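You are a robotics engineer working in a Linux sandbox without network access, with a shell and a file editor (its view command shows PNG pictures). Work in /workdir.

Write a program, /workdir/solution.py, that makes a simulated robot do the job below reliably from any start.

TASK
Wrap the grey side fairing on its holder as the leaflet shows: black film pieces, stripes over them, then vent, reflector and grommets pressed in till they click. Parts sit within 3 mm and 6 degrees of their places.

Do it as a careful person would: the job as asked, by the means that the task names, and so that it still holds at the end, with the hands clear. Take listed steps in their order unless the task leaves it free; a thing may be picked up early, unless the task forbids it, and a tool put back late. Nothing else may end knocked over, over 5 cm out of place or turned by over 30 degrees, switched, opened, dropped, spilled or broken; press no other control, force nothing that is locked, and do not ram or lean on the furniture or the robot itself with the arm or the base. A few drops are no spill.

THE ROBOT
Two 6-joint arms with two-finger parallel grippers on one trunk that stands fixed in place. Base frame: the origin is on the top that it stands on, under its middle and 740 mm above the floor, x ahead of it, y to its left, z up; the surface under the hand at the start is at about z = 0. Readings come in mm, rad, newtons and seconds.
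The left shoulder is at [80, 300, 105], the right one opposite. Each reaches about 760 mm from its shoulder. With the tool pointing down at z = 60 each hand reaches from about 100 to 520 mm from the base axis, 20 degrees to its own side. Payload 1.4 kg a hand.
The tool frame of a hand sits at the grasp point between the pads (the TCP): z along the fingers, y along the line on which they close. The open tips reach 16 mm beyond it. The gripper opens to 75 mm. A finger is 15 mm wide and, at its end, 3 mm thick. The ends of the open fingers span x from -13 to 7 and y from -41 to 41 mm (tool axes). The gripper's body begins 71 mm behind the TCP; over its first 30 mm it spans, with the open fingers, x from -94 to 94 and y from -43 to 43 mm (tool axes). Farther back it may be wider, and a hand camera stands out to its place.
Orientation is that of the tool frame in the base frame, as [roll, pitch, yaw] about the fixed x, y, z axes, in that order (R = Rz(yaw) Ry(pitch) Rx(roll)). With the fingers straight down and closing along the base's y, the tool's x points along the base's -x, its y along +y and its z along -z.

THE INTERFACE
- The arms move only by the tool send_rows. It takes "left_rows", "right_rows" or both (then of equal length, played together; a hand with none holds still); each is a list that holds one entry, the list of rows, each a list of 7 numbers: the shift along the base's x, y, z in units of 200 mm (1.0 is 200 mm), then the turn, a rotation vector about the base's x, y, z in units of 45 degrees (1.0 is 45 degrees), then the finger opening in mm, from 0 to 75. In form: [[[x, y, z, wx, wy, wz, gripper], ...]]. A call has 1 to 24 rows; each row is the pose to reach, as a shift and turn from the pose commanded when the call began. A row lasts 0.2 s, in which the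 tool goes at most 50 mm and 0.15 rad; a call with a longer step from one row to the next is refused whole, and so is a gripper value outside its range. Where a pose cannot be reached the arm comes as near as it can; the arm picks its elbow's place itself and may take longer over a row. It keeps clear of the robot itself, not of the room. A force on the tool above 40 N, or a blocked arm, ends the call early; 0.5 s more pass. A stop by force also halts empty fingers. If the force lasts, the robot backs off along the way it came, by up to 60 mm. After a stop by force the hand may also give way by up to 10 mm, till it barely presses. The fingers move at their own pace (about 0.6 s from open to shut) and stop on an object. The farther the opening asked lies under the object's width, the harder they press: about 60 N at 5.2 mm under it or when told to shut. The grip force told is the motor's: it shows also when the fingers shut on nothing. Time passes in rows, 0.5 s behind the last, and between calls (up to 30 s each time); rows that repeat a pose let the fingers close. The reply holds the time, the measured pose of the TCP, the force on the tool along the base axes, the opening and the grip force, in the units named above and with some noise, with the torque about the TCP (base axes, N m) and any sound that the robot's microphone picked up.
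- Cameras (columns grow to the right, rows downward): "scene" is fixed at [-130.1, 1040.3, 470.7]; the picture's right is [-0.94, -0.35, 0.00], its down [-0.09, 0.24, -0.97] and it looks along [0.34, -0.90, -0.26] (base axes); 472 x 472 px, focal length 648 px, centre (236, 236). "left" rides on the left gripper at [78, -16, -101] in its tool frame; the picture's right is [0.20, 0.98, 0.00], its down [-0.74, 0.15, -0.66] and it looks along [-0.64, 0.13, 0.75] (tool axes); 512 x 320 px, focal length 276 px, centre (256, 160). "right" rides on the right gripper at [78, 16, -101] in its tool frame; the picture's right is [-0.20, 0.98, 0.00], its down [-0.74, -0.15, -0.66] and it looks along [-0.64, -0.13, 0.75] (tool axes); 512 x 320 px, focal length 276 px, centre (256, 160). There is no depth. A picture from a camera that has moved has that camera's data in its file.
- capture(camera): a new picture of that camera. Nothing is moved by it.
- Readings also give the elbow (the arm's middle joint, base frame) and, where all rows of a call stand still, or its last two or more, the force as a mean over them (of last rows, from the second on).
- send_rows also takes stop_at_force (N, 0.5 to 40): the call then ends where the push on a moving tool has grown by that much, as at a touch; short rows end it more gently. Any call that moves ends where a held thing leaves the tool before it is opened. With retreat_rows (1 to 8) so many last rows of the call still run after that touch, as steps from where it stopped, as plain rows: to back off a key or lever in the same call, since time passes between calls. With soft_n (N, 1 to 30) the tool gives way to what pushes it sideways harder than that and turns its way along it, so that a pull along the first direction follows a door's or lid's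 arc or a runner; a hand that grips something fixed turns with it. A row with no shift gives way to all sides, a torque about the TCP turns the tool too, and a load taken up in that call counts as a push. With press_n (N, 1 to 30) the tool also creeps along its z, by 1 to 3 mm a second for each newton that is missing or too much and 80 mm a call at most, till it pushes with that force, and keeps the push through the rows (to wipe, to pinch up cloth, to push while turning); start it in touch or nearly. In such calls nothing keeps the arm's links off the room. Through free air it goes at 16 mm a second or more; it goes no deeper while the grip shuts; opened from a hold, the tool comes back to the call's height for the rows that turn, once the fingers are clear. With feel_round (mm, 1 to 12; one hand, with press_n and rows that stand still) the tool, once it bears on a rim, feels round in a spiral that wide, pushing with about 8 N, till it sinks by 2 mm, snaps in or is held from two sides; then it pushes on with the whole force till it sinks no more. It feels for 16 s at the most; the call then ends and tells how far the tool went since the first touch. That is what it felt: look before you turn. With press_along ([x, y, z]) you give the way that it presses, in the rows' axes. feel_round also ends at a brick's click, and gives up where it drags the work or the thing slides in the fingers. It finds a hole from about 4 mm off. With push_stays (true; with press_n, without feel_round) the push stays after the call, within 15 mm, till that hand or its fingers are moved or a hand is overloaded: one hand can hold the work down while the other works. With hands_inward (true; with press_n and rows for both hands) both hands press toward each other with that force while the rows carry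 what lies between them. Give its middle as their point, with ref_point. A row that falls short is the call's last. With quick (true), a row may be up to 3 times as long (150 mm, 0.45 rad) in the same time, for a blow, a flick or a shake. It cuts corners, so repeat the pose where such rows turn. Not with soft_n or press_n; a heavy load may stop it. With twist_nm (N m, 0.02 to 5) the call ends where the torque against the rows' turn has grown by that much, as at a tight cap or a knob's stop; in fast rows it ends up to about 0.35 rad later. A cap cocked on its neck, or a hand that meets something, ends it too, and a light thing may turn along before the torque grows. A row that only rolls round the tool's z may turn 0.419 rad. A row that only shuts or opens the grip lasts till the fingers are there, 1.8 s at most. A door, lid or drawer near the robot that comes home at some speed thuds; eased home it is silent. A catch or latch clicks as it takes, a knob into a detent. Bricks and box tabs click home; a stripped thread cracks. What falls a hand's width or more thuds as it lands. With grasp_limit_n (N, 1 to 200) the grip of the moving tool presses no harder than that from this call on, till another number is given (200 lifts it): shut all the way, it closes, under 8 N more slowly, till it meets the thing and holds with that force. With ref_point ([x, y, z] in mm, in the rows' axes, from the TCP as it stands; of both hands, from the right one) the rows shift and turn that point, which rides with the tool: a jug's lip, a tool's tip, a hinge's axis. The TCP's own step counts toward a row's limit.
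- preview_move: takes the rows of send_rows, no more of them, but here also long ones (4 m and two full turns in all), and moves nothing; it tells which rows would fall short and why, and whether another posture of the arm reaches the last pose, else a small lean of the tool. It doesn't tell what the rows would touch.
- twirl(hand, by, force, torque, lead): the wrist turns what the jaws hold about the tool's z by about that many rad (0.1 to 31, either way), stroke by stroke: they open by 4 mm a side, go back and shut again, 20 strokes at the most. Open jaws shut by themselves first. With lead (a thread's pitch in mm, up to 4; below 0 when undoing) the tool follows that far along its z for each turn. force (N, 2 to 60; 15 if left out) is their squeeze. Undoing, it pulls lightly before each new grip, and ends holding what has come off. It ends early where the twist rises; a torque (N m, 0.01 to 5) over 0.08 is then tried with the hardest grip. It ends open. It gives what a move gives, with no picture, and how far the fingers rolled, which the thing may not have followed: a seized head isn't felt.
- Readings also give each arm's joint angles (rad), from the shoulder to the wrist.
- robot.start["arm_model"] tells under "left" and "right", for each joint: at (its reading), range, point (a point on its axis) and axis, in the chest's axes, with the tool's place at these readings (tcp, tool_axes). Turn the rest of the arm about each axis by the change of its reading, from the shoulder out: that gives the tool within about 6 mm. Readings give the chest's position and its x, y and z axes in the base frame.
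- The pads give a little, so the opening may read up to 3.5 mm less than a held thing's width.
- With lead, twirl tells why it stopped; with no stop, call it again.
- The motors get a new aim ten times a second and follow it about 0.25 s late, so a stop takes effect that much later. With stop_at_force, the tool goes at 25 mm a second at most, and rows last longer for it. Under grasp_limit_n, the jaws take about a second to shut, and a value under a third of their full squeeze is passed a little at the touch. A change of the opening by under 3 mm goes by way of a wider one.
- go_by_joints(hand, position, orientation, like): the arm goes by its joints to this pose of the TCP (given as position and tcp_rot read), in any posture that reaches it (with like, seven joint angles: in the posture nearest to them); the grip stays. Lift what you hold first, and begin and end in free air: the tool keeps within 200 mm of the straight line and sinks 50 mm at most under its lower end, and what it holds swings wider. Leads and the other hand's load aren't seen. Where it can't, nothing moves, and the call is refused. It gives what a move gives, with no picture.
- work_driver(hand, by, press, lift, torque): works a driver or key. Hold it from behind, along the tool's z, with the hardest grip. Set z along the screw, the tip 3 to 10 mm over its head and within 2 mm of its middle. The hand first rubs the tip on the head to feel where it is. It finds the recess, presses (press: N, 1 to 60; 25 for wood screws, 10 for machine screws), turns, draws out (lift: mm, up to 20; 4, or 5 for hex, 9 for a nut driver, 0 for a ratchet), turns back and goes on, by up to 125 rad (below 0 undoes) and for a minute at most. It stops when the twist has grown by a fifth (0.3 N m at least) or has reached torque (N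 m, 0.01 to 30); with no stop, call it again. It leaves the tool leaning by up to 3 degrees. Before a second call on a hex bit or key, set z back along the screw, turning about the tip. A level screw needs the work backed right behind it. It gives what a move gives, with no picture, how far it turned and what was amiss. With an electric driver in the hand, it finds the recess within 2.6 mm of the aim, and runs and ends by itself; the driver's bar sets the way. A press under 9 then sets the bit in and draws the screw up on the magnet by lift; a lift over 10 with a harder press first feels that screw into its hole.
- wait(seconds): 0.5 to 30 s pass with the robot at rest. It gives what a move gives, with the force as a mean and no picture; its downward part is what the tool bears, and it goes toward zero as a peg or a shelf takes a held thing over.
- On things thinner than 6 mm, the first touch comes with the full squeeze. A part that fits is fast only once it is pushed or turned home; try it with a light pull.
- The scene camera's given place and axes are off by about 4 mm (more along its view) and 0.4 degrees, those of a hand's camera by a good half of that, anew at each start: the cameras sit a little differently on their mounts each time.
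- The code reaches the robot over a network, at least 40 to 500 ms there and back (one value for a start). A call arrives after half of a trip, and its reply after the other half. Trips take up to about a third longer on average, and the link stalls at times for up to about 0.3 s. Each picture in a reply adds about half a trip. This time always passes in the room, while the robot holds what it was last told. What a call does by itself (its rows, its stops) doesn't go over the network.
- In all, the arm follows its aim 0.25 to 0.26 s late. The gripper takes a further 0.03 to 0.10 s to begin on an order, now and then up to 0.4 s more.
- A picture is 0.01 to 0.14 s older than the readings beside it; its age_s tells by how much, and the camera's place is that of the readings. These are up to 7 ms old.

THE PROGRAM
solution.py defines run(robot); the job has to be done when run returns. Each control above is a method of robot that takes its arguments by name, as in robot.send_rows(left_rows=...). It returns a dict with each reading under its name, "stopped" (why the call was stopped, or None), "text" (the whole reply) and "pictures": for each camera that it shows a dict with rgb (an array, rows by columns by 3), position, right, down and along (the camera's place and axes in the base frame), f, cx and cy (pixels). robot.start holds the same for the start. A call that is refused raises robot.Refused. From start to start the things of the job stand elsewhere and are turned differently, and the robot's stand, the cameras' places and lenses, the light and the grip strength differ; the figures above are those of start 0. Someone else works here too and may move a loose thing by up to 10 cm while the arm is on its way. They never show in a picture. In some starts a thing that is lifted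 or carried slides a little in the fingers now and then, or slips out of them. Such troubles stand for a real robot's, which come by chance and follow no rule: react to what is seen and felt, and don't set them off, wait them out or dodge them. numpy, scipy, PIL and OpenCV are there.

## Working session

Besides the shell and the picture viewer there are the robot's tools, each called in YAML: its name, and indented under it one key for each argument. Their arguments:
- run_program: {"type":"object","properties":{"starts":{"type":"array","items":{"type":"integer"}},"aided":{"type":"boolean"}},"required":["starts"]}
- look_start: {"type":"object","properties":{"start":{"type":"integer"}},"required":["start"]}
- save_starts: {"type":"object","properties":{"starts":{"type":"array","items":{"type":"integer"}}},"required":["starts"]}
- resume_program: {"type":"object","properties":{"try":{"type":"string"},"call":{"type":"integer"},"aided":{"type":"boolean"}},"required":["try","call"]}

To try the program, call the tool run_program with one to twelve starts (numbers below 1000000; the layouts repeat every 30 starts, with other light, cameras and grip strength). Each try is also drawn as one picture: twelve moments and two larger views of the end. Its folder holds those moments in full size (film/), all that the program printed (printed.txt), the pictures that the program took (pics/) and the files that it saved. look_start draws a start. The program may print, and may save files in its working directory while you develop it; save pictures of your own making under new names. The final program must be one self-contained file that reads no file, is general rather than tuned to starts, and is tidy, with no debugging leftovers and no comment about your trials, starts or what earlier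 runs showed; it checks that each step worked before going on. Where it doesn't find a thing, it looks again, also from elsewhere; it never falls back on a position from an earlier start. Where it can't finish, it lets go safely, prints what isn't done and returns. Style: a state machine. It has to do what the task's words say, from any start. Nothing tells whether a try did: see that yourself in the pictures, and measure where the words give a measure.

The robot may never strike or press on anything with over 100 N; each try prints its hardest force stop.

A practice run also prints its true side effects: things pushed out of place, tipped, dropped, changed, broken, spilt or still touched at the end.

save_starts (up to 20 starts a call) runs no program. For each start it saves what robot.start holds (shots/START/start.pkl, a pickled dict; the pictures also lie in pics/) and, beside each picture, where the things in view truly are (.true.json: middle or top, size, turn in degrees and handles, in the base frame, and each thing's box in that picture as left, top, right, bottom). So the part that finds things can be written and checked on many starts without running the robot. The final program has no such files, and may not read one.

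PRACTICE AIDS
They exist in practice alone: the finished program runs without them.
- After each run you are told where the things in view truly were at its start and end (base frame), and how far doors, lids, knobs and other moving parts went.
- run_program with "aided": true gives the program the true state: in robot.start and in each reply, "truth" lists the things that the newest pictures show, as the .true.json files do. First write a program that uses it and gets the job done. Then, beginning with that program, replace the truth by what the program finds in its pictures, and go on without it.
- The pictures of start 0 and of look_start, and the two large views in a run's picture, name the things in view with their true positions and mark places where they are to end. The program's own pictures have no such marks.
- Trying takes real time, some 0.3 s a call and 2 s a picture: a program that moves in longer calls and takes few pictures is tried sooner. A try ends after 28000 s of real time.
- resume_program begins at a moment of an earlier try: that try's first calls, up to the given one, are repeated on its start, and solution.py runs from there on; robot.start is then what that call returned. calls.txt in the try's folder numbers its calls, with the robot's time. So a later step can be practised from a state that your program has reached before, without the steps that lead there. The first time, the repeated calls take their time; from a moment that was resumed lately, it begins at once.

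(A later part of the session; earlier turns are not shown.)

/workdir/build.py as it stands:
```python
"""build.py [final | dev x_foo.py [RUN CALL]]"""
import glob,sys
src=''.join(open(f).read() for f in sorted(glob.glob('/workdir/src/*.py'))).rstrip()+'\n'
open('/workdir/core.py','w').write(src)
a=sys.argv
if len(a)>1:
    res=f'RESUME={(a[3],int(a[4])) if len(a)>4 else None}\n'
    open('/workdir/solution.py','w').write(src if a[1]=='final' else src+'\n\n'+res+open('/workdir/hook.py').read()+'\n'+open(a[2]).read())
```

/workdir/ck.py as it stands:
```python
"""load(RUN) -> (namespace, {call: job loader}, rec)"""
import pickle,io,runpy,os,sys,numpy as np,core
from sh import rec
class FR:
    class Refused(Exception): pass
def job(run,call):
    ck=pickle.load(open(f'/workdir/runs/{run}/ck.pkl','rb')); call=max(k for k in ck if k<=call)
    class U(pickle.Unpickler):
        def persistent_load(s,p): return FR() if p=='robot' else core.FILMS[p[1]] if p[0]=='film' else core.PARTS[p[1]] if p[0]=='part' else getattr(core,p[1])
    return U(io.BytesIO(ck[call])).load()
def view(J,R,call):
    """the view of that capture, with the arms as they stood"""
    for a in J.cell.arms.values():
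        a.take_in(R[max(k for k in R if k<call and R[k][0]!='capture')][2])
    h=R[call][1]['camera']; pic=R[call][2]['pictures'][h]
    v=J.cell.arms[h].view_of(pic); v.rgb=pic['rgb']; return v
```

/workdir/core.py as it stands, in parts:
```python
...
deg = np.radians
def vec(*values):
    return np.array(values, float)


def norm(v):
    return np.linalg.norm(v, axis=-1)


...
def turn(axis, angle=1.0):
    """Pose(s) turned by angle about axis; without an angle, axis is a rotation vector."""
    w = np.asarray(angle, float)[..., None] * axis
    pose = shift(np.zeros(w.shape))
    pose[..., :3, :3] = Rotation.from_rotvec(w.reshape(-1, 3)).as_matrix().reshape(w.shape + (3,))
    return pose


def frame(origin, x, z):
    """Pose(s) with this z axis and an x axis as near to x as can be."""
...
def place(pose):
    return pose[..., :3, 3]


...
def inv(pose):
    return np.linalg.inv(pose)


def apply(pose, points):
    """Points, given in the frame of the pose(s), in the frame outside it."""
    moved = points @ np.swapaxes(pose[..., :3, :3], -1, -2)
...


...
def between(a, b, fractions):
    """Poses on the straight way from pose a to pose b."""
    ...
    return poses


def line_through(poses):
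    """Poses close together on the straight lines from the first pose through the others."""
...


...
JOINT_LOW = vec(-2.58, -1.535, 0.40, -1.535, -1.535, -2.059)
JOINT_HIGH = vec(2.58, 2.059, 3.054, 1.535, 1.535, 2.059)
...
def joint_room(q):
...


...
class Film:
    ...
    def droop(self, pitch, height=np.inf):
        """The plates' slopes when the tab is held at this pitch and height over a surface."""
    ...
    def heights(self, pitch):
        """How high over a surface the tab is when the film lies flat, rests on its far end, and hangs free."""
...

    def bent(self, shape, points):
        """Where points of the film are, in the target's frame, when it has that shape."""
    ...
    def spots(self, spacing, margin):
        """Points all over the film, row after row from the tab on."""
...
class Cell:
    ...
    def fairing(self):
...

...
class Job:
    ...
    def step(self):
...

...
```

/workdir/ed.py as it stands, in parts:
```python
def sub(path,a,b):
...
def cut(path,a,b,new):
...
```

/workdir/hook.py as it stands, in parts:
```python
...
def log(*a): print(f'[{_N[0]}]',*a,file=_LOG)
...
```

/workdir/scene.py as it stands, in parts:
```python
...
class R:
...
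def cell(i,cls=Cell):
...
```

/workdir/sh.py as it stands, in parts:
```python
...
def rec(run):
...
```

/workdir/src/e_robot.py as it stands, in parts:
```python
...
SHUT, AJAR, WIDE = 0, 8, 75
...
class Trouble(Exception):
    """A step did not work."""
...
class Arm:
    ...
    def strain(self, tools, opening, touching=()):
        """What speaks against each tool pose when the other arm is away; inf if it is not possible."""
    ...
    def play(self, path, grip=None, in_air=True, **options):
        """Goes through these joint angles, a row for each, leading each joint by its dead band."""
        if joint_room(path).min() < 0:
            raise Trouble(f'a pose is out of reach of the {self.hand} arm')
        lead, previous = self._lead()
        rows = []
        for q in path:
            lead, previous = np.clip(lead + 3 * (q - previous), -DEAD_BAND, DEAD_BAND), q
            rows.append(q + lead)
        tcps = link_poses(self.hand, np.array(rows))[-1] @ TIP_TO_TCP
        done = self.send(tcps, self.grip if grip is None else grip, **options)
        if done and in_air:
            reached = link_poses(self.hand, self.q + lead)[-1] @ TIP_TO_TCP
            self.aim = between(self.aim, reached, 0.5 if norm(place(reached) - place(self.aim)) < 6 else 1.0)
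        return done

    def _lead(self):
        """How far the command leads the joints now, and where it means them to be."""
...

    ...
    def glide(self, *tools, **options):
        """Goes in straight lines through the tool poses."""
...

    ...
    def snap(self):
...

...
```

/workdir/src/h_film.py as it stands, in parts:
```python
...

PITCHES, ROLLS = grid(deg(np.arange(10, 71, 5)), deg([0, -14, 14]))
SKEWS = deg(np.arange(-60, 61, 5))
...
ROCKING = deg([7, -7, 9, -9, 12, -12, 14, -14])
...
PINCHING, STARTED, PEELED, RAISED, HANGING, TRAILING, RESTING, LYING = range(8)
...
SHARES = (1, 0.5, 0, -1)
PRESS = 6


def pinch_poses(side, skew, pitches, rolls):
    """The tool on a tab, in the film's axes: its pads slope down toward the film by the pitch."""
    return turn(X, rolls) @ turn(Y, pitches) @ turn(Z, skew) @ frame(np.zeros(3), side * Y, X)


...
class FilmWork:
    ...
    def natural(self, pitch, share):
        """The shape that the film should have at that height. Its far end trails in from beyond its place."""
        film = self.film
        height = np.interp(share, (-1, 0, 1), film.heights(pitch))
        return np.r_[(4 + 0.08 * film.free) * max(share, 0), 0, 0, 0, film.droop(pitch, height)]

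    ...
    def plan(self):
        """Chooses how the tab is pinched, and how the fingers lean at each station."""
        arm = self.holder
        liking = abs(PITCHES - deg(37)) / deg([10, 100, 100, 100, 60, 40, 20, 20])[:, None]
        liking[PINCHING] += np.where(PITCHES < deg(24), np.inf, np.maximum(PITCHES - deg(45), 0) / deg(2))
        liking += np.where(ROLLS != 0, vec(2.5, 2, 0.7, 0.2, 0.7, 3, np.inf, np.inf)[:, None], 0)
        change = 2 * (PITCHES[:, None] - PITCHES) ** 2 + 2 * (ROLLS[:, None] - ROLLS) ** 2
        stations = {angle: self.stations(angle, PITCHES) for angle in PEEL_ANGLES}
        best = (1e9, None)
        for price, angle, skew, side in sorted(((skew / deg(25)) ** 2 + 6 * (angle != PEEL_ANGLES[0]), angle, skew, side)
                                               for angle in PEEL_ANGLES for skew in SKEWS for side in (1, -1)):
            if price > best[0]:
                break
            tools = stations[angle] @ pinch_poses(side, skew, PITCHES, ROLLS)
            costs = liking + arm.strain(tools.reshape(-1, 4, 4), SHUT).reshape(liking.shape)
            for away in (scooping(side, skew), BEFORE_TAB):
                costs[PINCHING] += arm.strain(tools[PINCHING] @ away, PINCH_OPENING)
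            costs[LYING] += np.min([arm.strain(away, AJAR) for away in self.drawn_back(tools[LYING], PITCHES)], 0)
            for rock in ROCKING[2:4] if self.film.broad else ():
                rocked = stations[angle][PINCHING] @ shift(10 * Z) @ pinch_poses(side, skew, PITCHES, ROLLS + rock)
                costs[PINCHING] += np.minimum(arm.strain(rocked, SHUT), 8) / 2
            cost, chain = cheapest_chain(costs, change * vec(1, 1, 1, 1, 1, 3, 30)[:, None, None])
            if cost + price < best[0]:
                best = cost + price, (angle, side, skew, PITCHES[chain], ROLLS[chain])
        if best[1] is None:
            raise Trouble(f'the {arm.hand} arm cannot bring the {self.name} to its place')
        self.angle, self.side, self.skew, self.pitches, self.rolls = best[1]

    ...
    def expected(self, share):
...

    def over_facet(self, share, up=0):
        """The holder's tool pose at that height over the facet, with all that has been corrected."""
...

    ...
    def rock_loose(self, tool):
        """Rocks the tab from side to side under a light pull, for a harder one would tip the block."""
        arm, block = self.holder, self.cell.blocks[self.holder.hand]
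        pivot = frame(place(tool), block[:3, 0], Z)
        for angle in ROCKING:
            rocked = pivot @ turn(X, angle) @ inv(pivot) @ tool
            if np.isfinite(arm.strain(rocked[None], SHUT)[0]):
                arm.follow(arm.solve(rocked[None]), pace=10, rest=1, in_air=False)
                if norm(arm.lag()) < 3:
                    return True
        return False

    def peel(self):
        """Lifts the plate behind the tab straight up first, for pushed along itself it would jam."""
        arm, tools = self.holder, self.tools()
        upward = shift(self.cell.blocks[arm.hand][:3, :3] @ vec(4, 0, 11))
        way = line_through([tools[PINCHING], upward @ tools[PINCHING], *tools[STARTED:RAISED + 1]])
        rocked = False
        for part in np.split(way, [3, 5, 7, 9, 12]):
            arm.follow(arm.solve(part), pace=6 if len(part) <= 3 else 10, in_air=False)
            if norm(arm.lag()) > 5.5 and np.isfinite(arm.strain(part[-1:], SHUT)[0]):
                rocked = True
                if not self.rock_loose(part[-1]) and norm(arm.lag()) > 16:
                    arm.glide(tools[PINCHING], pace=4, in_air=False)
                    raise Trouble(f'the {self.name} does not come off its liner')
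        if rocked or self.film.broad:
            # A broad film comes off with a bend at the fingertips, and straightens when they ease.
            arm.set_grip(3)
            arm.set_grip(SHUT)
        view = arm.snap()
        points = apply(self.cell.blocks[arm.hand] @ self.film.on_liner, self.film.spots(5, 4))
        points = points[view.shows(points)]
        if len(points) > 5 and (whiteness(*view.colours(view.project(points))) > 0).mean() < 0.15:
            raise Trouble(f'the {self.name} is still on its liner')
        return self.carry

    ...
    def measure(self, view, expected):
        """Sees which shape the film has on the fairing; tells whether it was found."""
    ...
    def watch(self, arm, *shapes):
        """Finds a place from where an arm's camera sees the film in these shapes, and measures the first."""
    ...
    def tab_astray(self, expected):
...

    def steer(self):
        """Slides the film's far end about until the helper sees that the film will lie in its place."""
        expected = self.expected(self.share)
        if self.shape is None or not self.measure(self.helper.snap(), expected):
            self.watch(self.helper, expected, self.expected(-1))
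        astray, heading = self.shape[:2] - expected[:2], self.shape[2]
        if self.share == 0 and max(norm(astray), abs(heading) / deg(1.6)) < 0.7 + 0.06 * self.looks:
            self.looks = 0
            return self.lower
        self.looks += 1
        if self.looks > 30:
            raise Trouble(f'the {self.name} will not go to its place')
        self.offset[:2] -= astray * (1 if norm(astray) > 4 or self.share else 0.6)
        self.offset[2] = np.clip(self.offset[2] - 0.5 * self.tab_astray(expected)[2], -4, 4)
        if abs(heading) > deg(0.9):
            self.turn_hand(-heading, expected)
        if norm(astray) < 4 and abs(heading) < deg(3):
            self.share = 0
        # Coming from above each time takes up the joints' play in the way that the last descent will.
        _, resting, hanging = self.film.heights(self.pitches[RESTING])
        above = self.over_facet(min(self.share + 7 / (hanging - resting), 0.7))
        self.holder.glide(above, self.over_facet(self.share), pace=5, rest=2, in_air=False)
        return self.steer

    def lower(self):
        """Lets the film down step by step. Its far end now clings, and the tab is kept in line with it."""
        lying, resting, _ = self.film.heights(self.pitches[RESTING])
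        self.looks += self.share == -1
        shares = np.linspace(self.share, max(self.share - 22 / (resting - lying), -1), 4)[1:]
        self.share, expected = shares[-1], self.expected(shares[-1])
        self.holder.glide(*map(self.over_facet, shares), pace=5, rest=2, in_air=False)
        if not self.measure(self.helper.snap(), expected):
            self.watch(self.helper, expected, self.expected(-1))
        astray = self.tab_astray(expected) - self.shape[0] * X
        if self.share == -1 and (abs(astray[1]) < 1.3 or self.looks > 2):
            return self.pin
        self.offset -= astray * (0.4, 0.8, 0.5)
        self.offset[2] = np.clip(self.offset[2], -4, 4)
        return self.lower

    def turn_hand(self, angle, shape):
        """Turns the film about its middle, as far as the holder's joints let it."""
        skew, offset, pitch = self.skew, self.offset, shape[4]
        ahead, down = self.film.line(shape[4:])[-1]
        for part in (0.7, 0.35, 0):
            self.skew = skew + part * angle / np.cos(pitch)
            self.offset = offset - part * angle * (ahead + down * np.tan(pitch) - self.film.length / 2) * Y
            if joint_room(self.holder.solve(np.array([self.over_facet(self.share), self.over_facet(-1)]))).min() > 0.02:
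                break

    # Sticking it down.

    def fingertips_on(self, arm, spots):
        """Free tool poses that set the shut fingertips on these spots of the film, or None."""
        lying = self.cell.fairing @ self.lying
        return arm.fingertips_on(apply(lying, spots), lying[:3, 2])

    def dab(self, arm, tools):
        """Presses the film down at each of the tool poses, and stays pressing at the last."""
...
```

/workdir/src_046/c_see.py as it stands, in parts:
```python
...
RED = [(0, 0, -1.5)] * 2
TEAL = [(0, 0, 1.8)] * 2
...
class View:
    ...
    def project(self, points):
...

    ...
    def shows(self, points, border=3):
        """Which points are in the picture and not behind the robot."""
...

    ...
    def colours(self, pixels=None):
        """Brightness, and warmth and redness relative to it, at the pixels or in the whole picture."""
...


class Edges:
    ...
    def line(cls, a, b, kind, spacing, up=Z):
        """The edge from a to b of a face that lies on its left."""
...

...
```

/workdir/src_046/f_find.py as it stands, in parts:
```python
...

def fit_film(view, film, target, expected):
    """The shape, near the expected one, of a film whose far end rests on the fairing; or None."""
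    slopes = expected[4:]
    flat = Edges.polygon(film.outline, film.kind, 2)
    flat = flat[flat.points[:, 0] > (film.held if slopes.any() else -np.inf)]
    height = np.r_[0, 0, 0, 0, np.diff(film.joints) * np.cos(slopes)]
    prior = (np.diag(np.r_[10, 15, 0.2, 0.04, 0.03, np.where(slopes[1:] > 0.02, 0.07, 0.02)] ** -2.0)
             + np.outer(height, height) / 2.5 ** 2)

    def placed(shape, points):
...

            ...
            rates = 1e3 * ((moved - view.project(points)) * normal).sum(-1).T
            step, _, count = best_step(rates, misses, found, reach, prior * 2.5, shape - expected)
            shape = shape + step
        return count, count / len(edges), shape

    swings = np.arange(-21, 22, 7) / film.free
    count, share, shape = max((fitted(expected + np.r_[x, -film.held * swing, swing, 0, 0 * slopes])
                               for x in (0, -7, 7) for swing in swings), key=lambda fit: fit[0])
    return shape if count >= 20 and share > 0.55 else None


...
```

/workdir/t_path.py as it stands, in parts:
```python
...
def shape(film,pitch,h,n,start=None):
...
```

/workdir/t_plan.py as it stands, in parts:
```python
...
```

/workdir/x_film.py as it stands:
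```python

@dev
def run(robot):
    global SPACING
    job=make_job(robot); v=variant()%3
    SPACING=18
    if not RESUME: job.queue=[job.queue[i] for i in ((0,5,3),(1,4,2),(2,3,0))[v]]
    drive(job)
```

```bash
cd /workdir && cp -r src src_054 && python3 - <<'E'
from ed import *
p='src/h_film.py'
sub(p,"return turn(X, rolls) @ turn(Y, pitches) @ turn(Z, skew)","return turn(Y, pitches) @ turn(X, rolls) @ turn(Z, skew)")
sub(p,"deg([0, -14, 14]))","deg([0, -12, 12, -24, 24]))")
sub(p,"liking += np.where(ROLLS != 0, vec(2.5, 2, 0.7, 0.2, 0.7, 3, np.inf, np.inf)[:, None], 0)",
      "liking += (ROLLS / deg(12)) ** 2 * vec(2, 1.5, 0.7, 0.2, 0.7, 1e9, 1e9, 1e9)[:, None]")
sub(p,"""        return np.r_[(4 + 0.08 * film.free) * max(share, 0), 0, 0, 0, film.droop(pitch, height)]""",
"""        ahead = (4 + 0.08 * film.free) * max(share, 0) + CREEP * film.broad
        return np.r_[ahead, 0, 0, 0, film.droop(pitch, height)]""")
sub(p,"PRESS = 6\n","# A broad film creeps back this far as it is let go.\nCREEP = 0.7\nPRESS = 6\n")
sub(p,"""        arm, block = self.holder, self.cell.blocks[self.holder.hand]
        pivot = frame(place(tool), block[:3, 0], Z)
        for angle in ROCKING:
            rocked = pivot @ turn(X, angle) @ inv(pivot) @ tool
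""","""        arm, pads = self.holder, pinch_poses(self.side, self.skew, 0, 0)
        for angle in ROCKING:
            rocked = tool @ inv(pads) @ turn(X, angle) @ pads
""")
sub(p,"""        way = line_through([tools[PINCHING], upward @ tools[PINCHING], *tools[STARTED:RAISED + 1]])
        rocked = False
        for part in np.split(way, [3, 5, 7, 9, 12]):
""","""        lifted = upward @ tools[PINCHING]
        way = np.vstack([line_through([tools[PINCHING], lifted]), between(lifted, tools[STARTED], np.arange(1, 11) / 10),
                         line_through(tools[STARTED:RAISED + 1])])
        rocked = False
        for part in np.split(way, [3, 4, 5, 6, 8, 10, 13, 16]):
""")
sub(p,"""        if norm(astray) < 4 and abs(heading) < deg(3):""","""        if norm(astray) < 4 and abs(heading) < deg(3 + 0.1 * self.looks):""")
sub(p,"""        if self.share == 0 and max(norm(astray), abs(heading) / deg(1.6)) < 0.7 + 0.06 * self.looks:
            self.looks = 0
""","""        if self.share == 0 and max(norm(astray), abs(heading) / deg(1.8)) < 0.7 + 0.07 * self.looks:
""")
cut(p,"    def lower(self):","    # Sticking it down.",'''    def lower(self):
        """Lets the film down step by step. Its far end is steered till it clings; then the tab follows it."""
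        lying, resting, _ = self.film.heights(self.pitches[RESTING])
        drop = 4.5 if self.shape[-1] > CLINGING_SLOPE else 22
        shares = np.linspace(self.share, max(self.share - drop / (resting - lying), -1), 4)[1:]
        self.share, expected = shares[-1], self.expected(shares[-1])
        self.holder.glide(*map(self.over_facet, shares), pace=5, rest=2, in_air=False)
        if not self.measure(self.helper.snap(), expected):
            self.watch(self.helper, expected, self.expected(-1))
        if self.share == -1:
            return self.pin
        self.offset -= self.tab_astray(np.r_[self.shape[:3], expected[3:]]) * (0.4, 0.4, 0.5)
        if self.shape[-1] > CLINGING_SLOPE:
            self.offset[:2] -= 0.8 * (self.shape[:2] - expected[:2])
        self.offset[2] = np.clip(self.offset[2], -4, 4)
        return self.lower

    def turn_hand(self, angle, shape):
        """Turns the film about its middle, as far as the holder can follow, if need be at another pitch."""
        skew, offset, pitches, pitch = self.skew, self.offset, self.pitches, shape[4]
        ahead, down = self.film.line(shape[4:])[-1]
        for part, tilt in itertools.product((0.7, 0.35, 0), deg([0, 5, -5, 10, -10])):
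            self.skew, self.pitches = skew + part * angle / np.cos(pitch), np.clip(pitches + tilt, *PITCHES[[0, -1]])
            self.offset = offset - part * angle * (ahead + down * np.tan(pitch) - self.film.length / 2) * Y
            tools = np.array([self.over_facet(share) for share in (0.35, 0, -1)])
            if part == 0 or np.isfinite(self.holder.strain(tools, SHUT, ('fairing',))).all():
                break

''')
sub(p,"PRESS = 6\n","CLINGING_SLOPE = deg(2.5)\nPRESS = 6\n")
p='src/e_robot.py'
sub(p,"""        if joint_room(path).min() < 0:
            raise Trouble(f'a pose is out of reach of the {self.hand} arm')
        lead, previous = self._lead()
        rows = []
        for q in path:
""","""        if joint_room(path).min() < -0.1:
            raise Trouble(f'a pose is out of reach of the {self.hand} arm')
        lead, previous = self._lead()
        rows = []
        for q in np.clip(path, JOINT_LOW, JOINT_HIGH):
""")
p='src/f_find.py'
sub(p,"    return shape if count >= 20 and share > 0.55 else None","""    inside = placed(shape, film.spots(5, 3))
    inside = inside[view.shows(inside)]
    if count < 20 or share < 0.55 or len(inside) < 4:
        return None
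    return shape if film_coloured(film, *view.colours(view.project(inside))).mean() > 0.7 else None""")
sub(p,"def fit_film(view","""def film_coloured(film, light, warm, red):
    if film.kind == RED:
        return (red > 0.7) & (light < 1)
    return (red < -0.6) if film.kind == TEAL else (light < 0.62) & (abs(warm) < 0.4)


def fit_film(view""")
E
grep -n -E "^(DARK|GREY|RED|TEAL|KINDS)|DARK_GREY" src/c_see.py; cat ed.py; sed -n 1,110p src/c_see.py
```

```text
6:DARK = [(3.3, 0, 0)] * 2
9:GREY = [(0, 3.5, 0)] * 2
11:DARK_GREY = [(3.3, 0, 0), (0, 3.5, 0)]
12:RED = [(0, 0, -1.5)] * 2
13:TEAL = [(0, 0, 1.8)] * 2
def sub(path,a,b):
    path='/workdir/'+path; s=open(path).read(); assert s.count(a)==1,(path,a,s.count(a)); open(path,'w').write(s.replace(a,b))
def cut(path,a,b,new):
    path='/workdir/'+path; s=open(path).read(); assert s.count(a)==1,(path,a,s.count(a)); i=s.index(a); j=s.index(b,i) if b else len(s); open(path,'w').write(s[:i]+new+s[j:])
# ---------------------------------------------------------------------------------- pictures

WIDTH, HEIGHT = 512, 320
WOOD = vec(1.22, 1.04, 0.74)
# What marks an edge: weights on the rise, from inside to outside, of brightness, warmth and redness.
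DARK = [(3.3, 0, 0)] * 2
BRIGHT = [(-3.3, 0, 0)] * 2
CREASE = [(9, 0, 0), (-9, 0, 0)]
GREY = [(0, 3.5, 0)] * 2
WOODEN = [(0, -3.5, 0)] * 2
DARK_GREY = [(3.3, 0, 0), (0, 3.5, 0)]
RED = [(0, 0, -1.5)] * 2
TEAL = [(0, 0, 1.8)] * 2
ORANGE = [(0, -1.2, 0)] * 2


def sample(image, pixels):
    """The image at pixels[n, ..., 2]."""
    flat = (pixels.reshape(len(pixels), -1, 2) - 0.5).astype(np.float32)
    values = cv2.remap(image, flat[..., 0], flat[..., 1], cv2.INTER_LINEAR, borderMode=cv2.BORDER_REPLICATE)
    return values.reshape(pixels.shape[:-1] + image.shape[2:])


def fill(image, polygon, value=1):
    points = np.round((np.clip(polygon, -4000, 4000) - 0.5) * 8).astype(np.int32)
    cv2.fillConvexPoly(image, cv2.convexHull(points), value, cv2.LINE_8, 3)


def wood_colour(rgb):
    """Colour of the bench in this picture, or None if too little of it shows."""
    pixels = cv2.blur(rgb, (3, 3))[::3, ::3].reshape(-1, 3) + 3.0
    warm, red = np.log(pixels[:, 0] / pixels[:, 2]), np.log(pixels[:, 0] / pixels[:, 1])
    wood = (warm > 0.34) & (warm < 0.75) & (red > 0.08) & (red < 0.36) & (pixels[:, 1] > 30)
    return np.median(pixels[wood], 0) if wood.mean() > 0.05 else None


class View:
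    """A picture as brightness (the bench is 1), warmth and redness, with its camera's pose."""

    def __init__(self, rgb, wood, focal, camera):
        r, g, b = cv2.split((rgb * (WOOD / wood)).astype(np.float32))
        self.layers = np.dstack([(r + g + b) / 3, cv2.GaussianBlur(r - b, (0, 0), 0.6),
                                 cv2.GaussianBlur(r - g, (0, 0), 0.6)])
        self.focal, self.camera = focal, camera
        self.covered = np.zeros((HEIGHT, WIDTH), np.uint8)

    @property
    def eye(self):
        return place(self.camera)

    def depth(self, points):
        return (points - self.eye) @ self.camera[:3, 2]

    def project(self, points):
        p = (points - self.eye) @ self.camera[:3, :3]
        return p[..., :2] / np.maximum(p[..., 2:], 1) * self.focal + (WIDTH / 2, HEIGHT / 2)

    def ray(self, pixels):
        flat = (pixels - vec(WIDTH / 2, HEIGHT / 2)) / self.focal
        return unit(flat @ self.camera[:3, :2].T + self.camera[:3, 2])

    def on_level(self, pixels, z):
        ray = self.ray(pixels)
        return self.eye + ray * (z - self.eye[2]) / np.minimum(ray[..., 2:], -1e-3)

    def shows(self, points, border=3):
        """Which points are in the picture and not behind the robot."""
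        pixels = self.project(points)
        inside = ((pixels > border) & (pixels < (WIDTH - border, HEIGHT - border))).all(-1)
        column, row = np.moveaxis(np.where(inside[..., None], pixels, 0).astype(int), -1, 0)
        return inside & (self.depth(points) > 20) & (self.covered[row, column] == 0)

    def cover(self, pieces, grow):
        mask = np.zeros_like(self.covered)
        for piece in pieces:
            if self.depth(piece).max() > 10:
                fill(mask, self.project(piece))
        self.covered |= cv2.dilate(mask, np.ones((2 * grow + 1,) * 2, np.uint8))

    def without(self, pieces, grow):
        """A copy of the view with these pieces covered."""
        view = copy.copy(self)
        view.covered = self.covered.copy()
        view.cover(pieces, grow)
        return view

    def colours(self, pixels=None):
        """Brightness, and warmth and redness relative to it, at the pixels or in the whole picture."""
        smooth = cv2.GaussianBlur(self.layers, (0, 0), 0.8)
        light, warm, red = np.moveaxis(smooth if pixels is None else sample(smooth, pixels), -1, 0)
        return light, warm / (light + 0.1), red / (light + 0.1)


class Edges:
    """Points on a model's edges, each with its direction, the way out and the kind of its contrast."""

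    def __init__(self, points, along, outward, kinds):
        self.points, self.along, self.outward = points, along, outward
        self.kinds = np.broadcast_to(kinds, (len(points), 2, 3))

    def __getitem__(self, chosen):
        return Edges(self.points[chosen], self.along[chosen], self.outward[chosen], self.kinds[chosen])

    def __len__(self):
        return len(self.points)

    @classmethod
    def join(cls, several):
        return cls(*(np.concatenate([getattr(e, name) for e in several])
                     for name in ('points', 'along', 'outward', 'kinds')))
```

```bash
cd /workdir && python3 build.py && cat > t_col.py <<'E'
from ck import *
from core import *
import glob,re,sys
for d in sorted(glob.glob(sys.argv[1])):
    run=d[5:]; L=open(d+'/log.txt').read(); R=rec(run); out=[]
    for m in re.finditer(r'\[(\d+)\] meas S',L):
        c=int(m.group(1)); J=job(run,c); w=J.work
        if w.shape is None or R[c][0]!='capture': continue
        v=view(J,R,c); f=w.film
        inside=apply(w.fairing@f.target,f.bent(w.shape,f.spots(5,3))); inside=inside[v.shows(inside)]
        out.append(f.name[0]+'%.1f'%film_coloured(f,*v.colours(v.project(inside))).mean() if len(inside)>3 else 'few')
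    print(run,*[o for o in out if not o.endswith('1.0')],len(out))
E
(python3 t_plan.py 0 9 21 25 26 14 7 > /tmp/p1.txt 2>&1 &) ; python3 t_col.py 'runs/052_*'; sleep 120; cat /tmp/p1.txt
```

```text
052_start0 l0.8 t0.9 t0.9 s0.9 17
052_start20 l0.8 t0.9 t0.9 s0.9 18
052_start30 12
052_start39 t0.8 t0.9 t0.9 19
052_start40 t0.9 r0.8 19
052_start55 r0.8 r0.9 r0.9 r0.9 r0.9 r0.9 r0.9 r0.9 r0.9 r0.9 r0.9 35
052_start6 l0.9 t0.9 s0.9 s0.9 s0.9 17
052_start61 s0.9 l0.9 l0.9 l0.9 l0.9 23
052_start67 l0.9 15
052_start73 8
052_start74 p0.9 s0.9 12
052_start9 l0.9 t0.9 s0.9 18
0 +1 p35/55/50 s20 5l15|-1 p45/40/55 s-15r 4l15|-1 p45/50/50 s-20r 2l30|+1 p35/55/55 s-5 2l68|-1 p45/50/50 s-10 2l30|+1 p40/60/60 s10 2l30
9 +1 p35/35/35 s15 5l0|-1 p40/40/40 s0r 4l15|-1 p40/65/65 s-5 2l45|+1 p35/70/70 s5 1l68|-1 p40/35/35 s5 2l15|+1 p35/35/35 s0 2l0
```

```bash
cd /workdir && sleep 200; cat /tmp/p1.txt; cat scene.py | head -40
```

```text
0 +1 p35/55/50 s20 5l15|-1 p45/40/55 s-15r 4l15|-1 p45/50/50 s-20r 2l30|+1 p35/55/55 s-5 2l68|-1 p45/50/50 s-10 2l30|+1 p40/60/60 s10 2l30
9 +1 p35/35/35 s15 5l0|-1 p40/40/40 s0r 4l15|-1 p40/65/65 s-5 2l45|+1 p35/70/70 s5 1l68|-1 p40/35/35 s5 2l15|+1 p35/35/35 s0 2l0
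21 +1 p35/35/35 s0 5l0|+1 p35/30/30 s15 4l15|-1 p40/55/55 s-25r 2l30|+1 p35/40/40 s-25 2l30|+1 p45/35/35 s30 2l15|+1 p35/35/35 s0 2l0
25 +1 p35/35/35 s0 5l0|+1 p35/25/25 s20 4l15|-1 p40/45/45 s-15r 2l30|+1 p35/40/40 s-20 2l30|-1 p50/40/40 s0r 2l30|+1 p35/35/35 s0 2l0
26 +1 p35/35/35 s0 5l0|-1 p40/40/45 s-5 4l15|-1 p45/45/45 s0 2l30|+1 p35/55/55 s-5 2l58|-1 p40/40/40 s0 2l30|+1 p35/35/35 s0 2l0
14 +1 p35/35/35 s0 5l0|-1 p35/35/35 s5 4l15|-1 p35/55/55 s0 2l45|+1 p35/60/60 s-15 2l68|-1 p35/35/35 s5 2l15|+1 p35/35/35 s0 2l0
7 +1 p35/45/45 s5 5l15|+1 p35/35/35 s10 4l15|+1 p35/45/45 s10 2l30|+1 p35/45/45 s-30 2l58|+1 p35/35/35 s0 2l15|+1 p35/35/35 s0 2l15
"""a Cell with the true poses of a layout, for planning tests"""
from core import *
import pickle, tl
np.set_printoptions(precision=2,suppress=True,linewidth=200)
FIX={7:(318,-241),13:(318,9),17:(318,9),26:(318,9)}
RB={8:(451,-378,-96),21:(454,-399,-87),23:(459,-430,-90)}
class R:
    def __init__(s,i): s.start=pickle.load(open(f'/workdir/shots/{i}/start.pkl','rb'))
def cell(i,cls=Cell):
    c=cls(R(i)); T=tl.things(i); f=[t for t in T if 'grey side' in t['name']]
    if f: F=shift([*f[0]['centre'][:2],0])
    else:
        for n,off in (('slotted rack',(67,-524)),('fittings board',(157,11)),('side fairing leaflet',(351,11))):
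            g=[t for t in T if t['name']==n]
            if g: F=shift([*(vec(*g[0]['centre'][:2])-off),0]); break
    if i in FIX: F=shift([*FIX[i],0])
    c.calibration.fairing=F@turn(Z,deg(-90)); c.bench.set_fairing(c.fairing); del c.bench.solids['unknown']
    for t in T:
        if t['name']=='liner block':
            h='left' if t['centre'][1]>F[1,3] else 'right'; c.blocks[h]=shift([*t['centre'][:2],0])@turn(Z,deg(t['yaw']+90)); c.bench.set_block(h,c.blocks[h])
    if i in RB: c.set_block('right',shift([*RB[i][:2],0])@turn(Z,deg(RB[i][2]+90)))
    c.things=T
    return c

def why(a,q,opening):
    c,r=a.balls(q[None],opening); d={n:(s.distance(c[0])-r) for n,s in a.bench.solids.items()}; n=min(d,key=lambda n:d[n].min())
    return f'q {np.degrees(q).round()} jroom {joint_room(q):.2f} room {a.room(q[None],opening,alone=True)[0]:.1f} {n} {d[n].min():.1f} ball {d[n].argmin()}/{len(r)}'
```

```bash
cd /workdir && python3 build.py dev x_film.py
```

```text
(no output)
```

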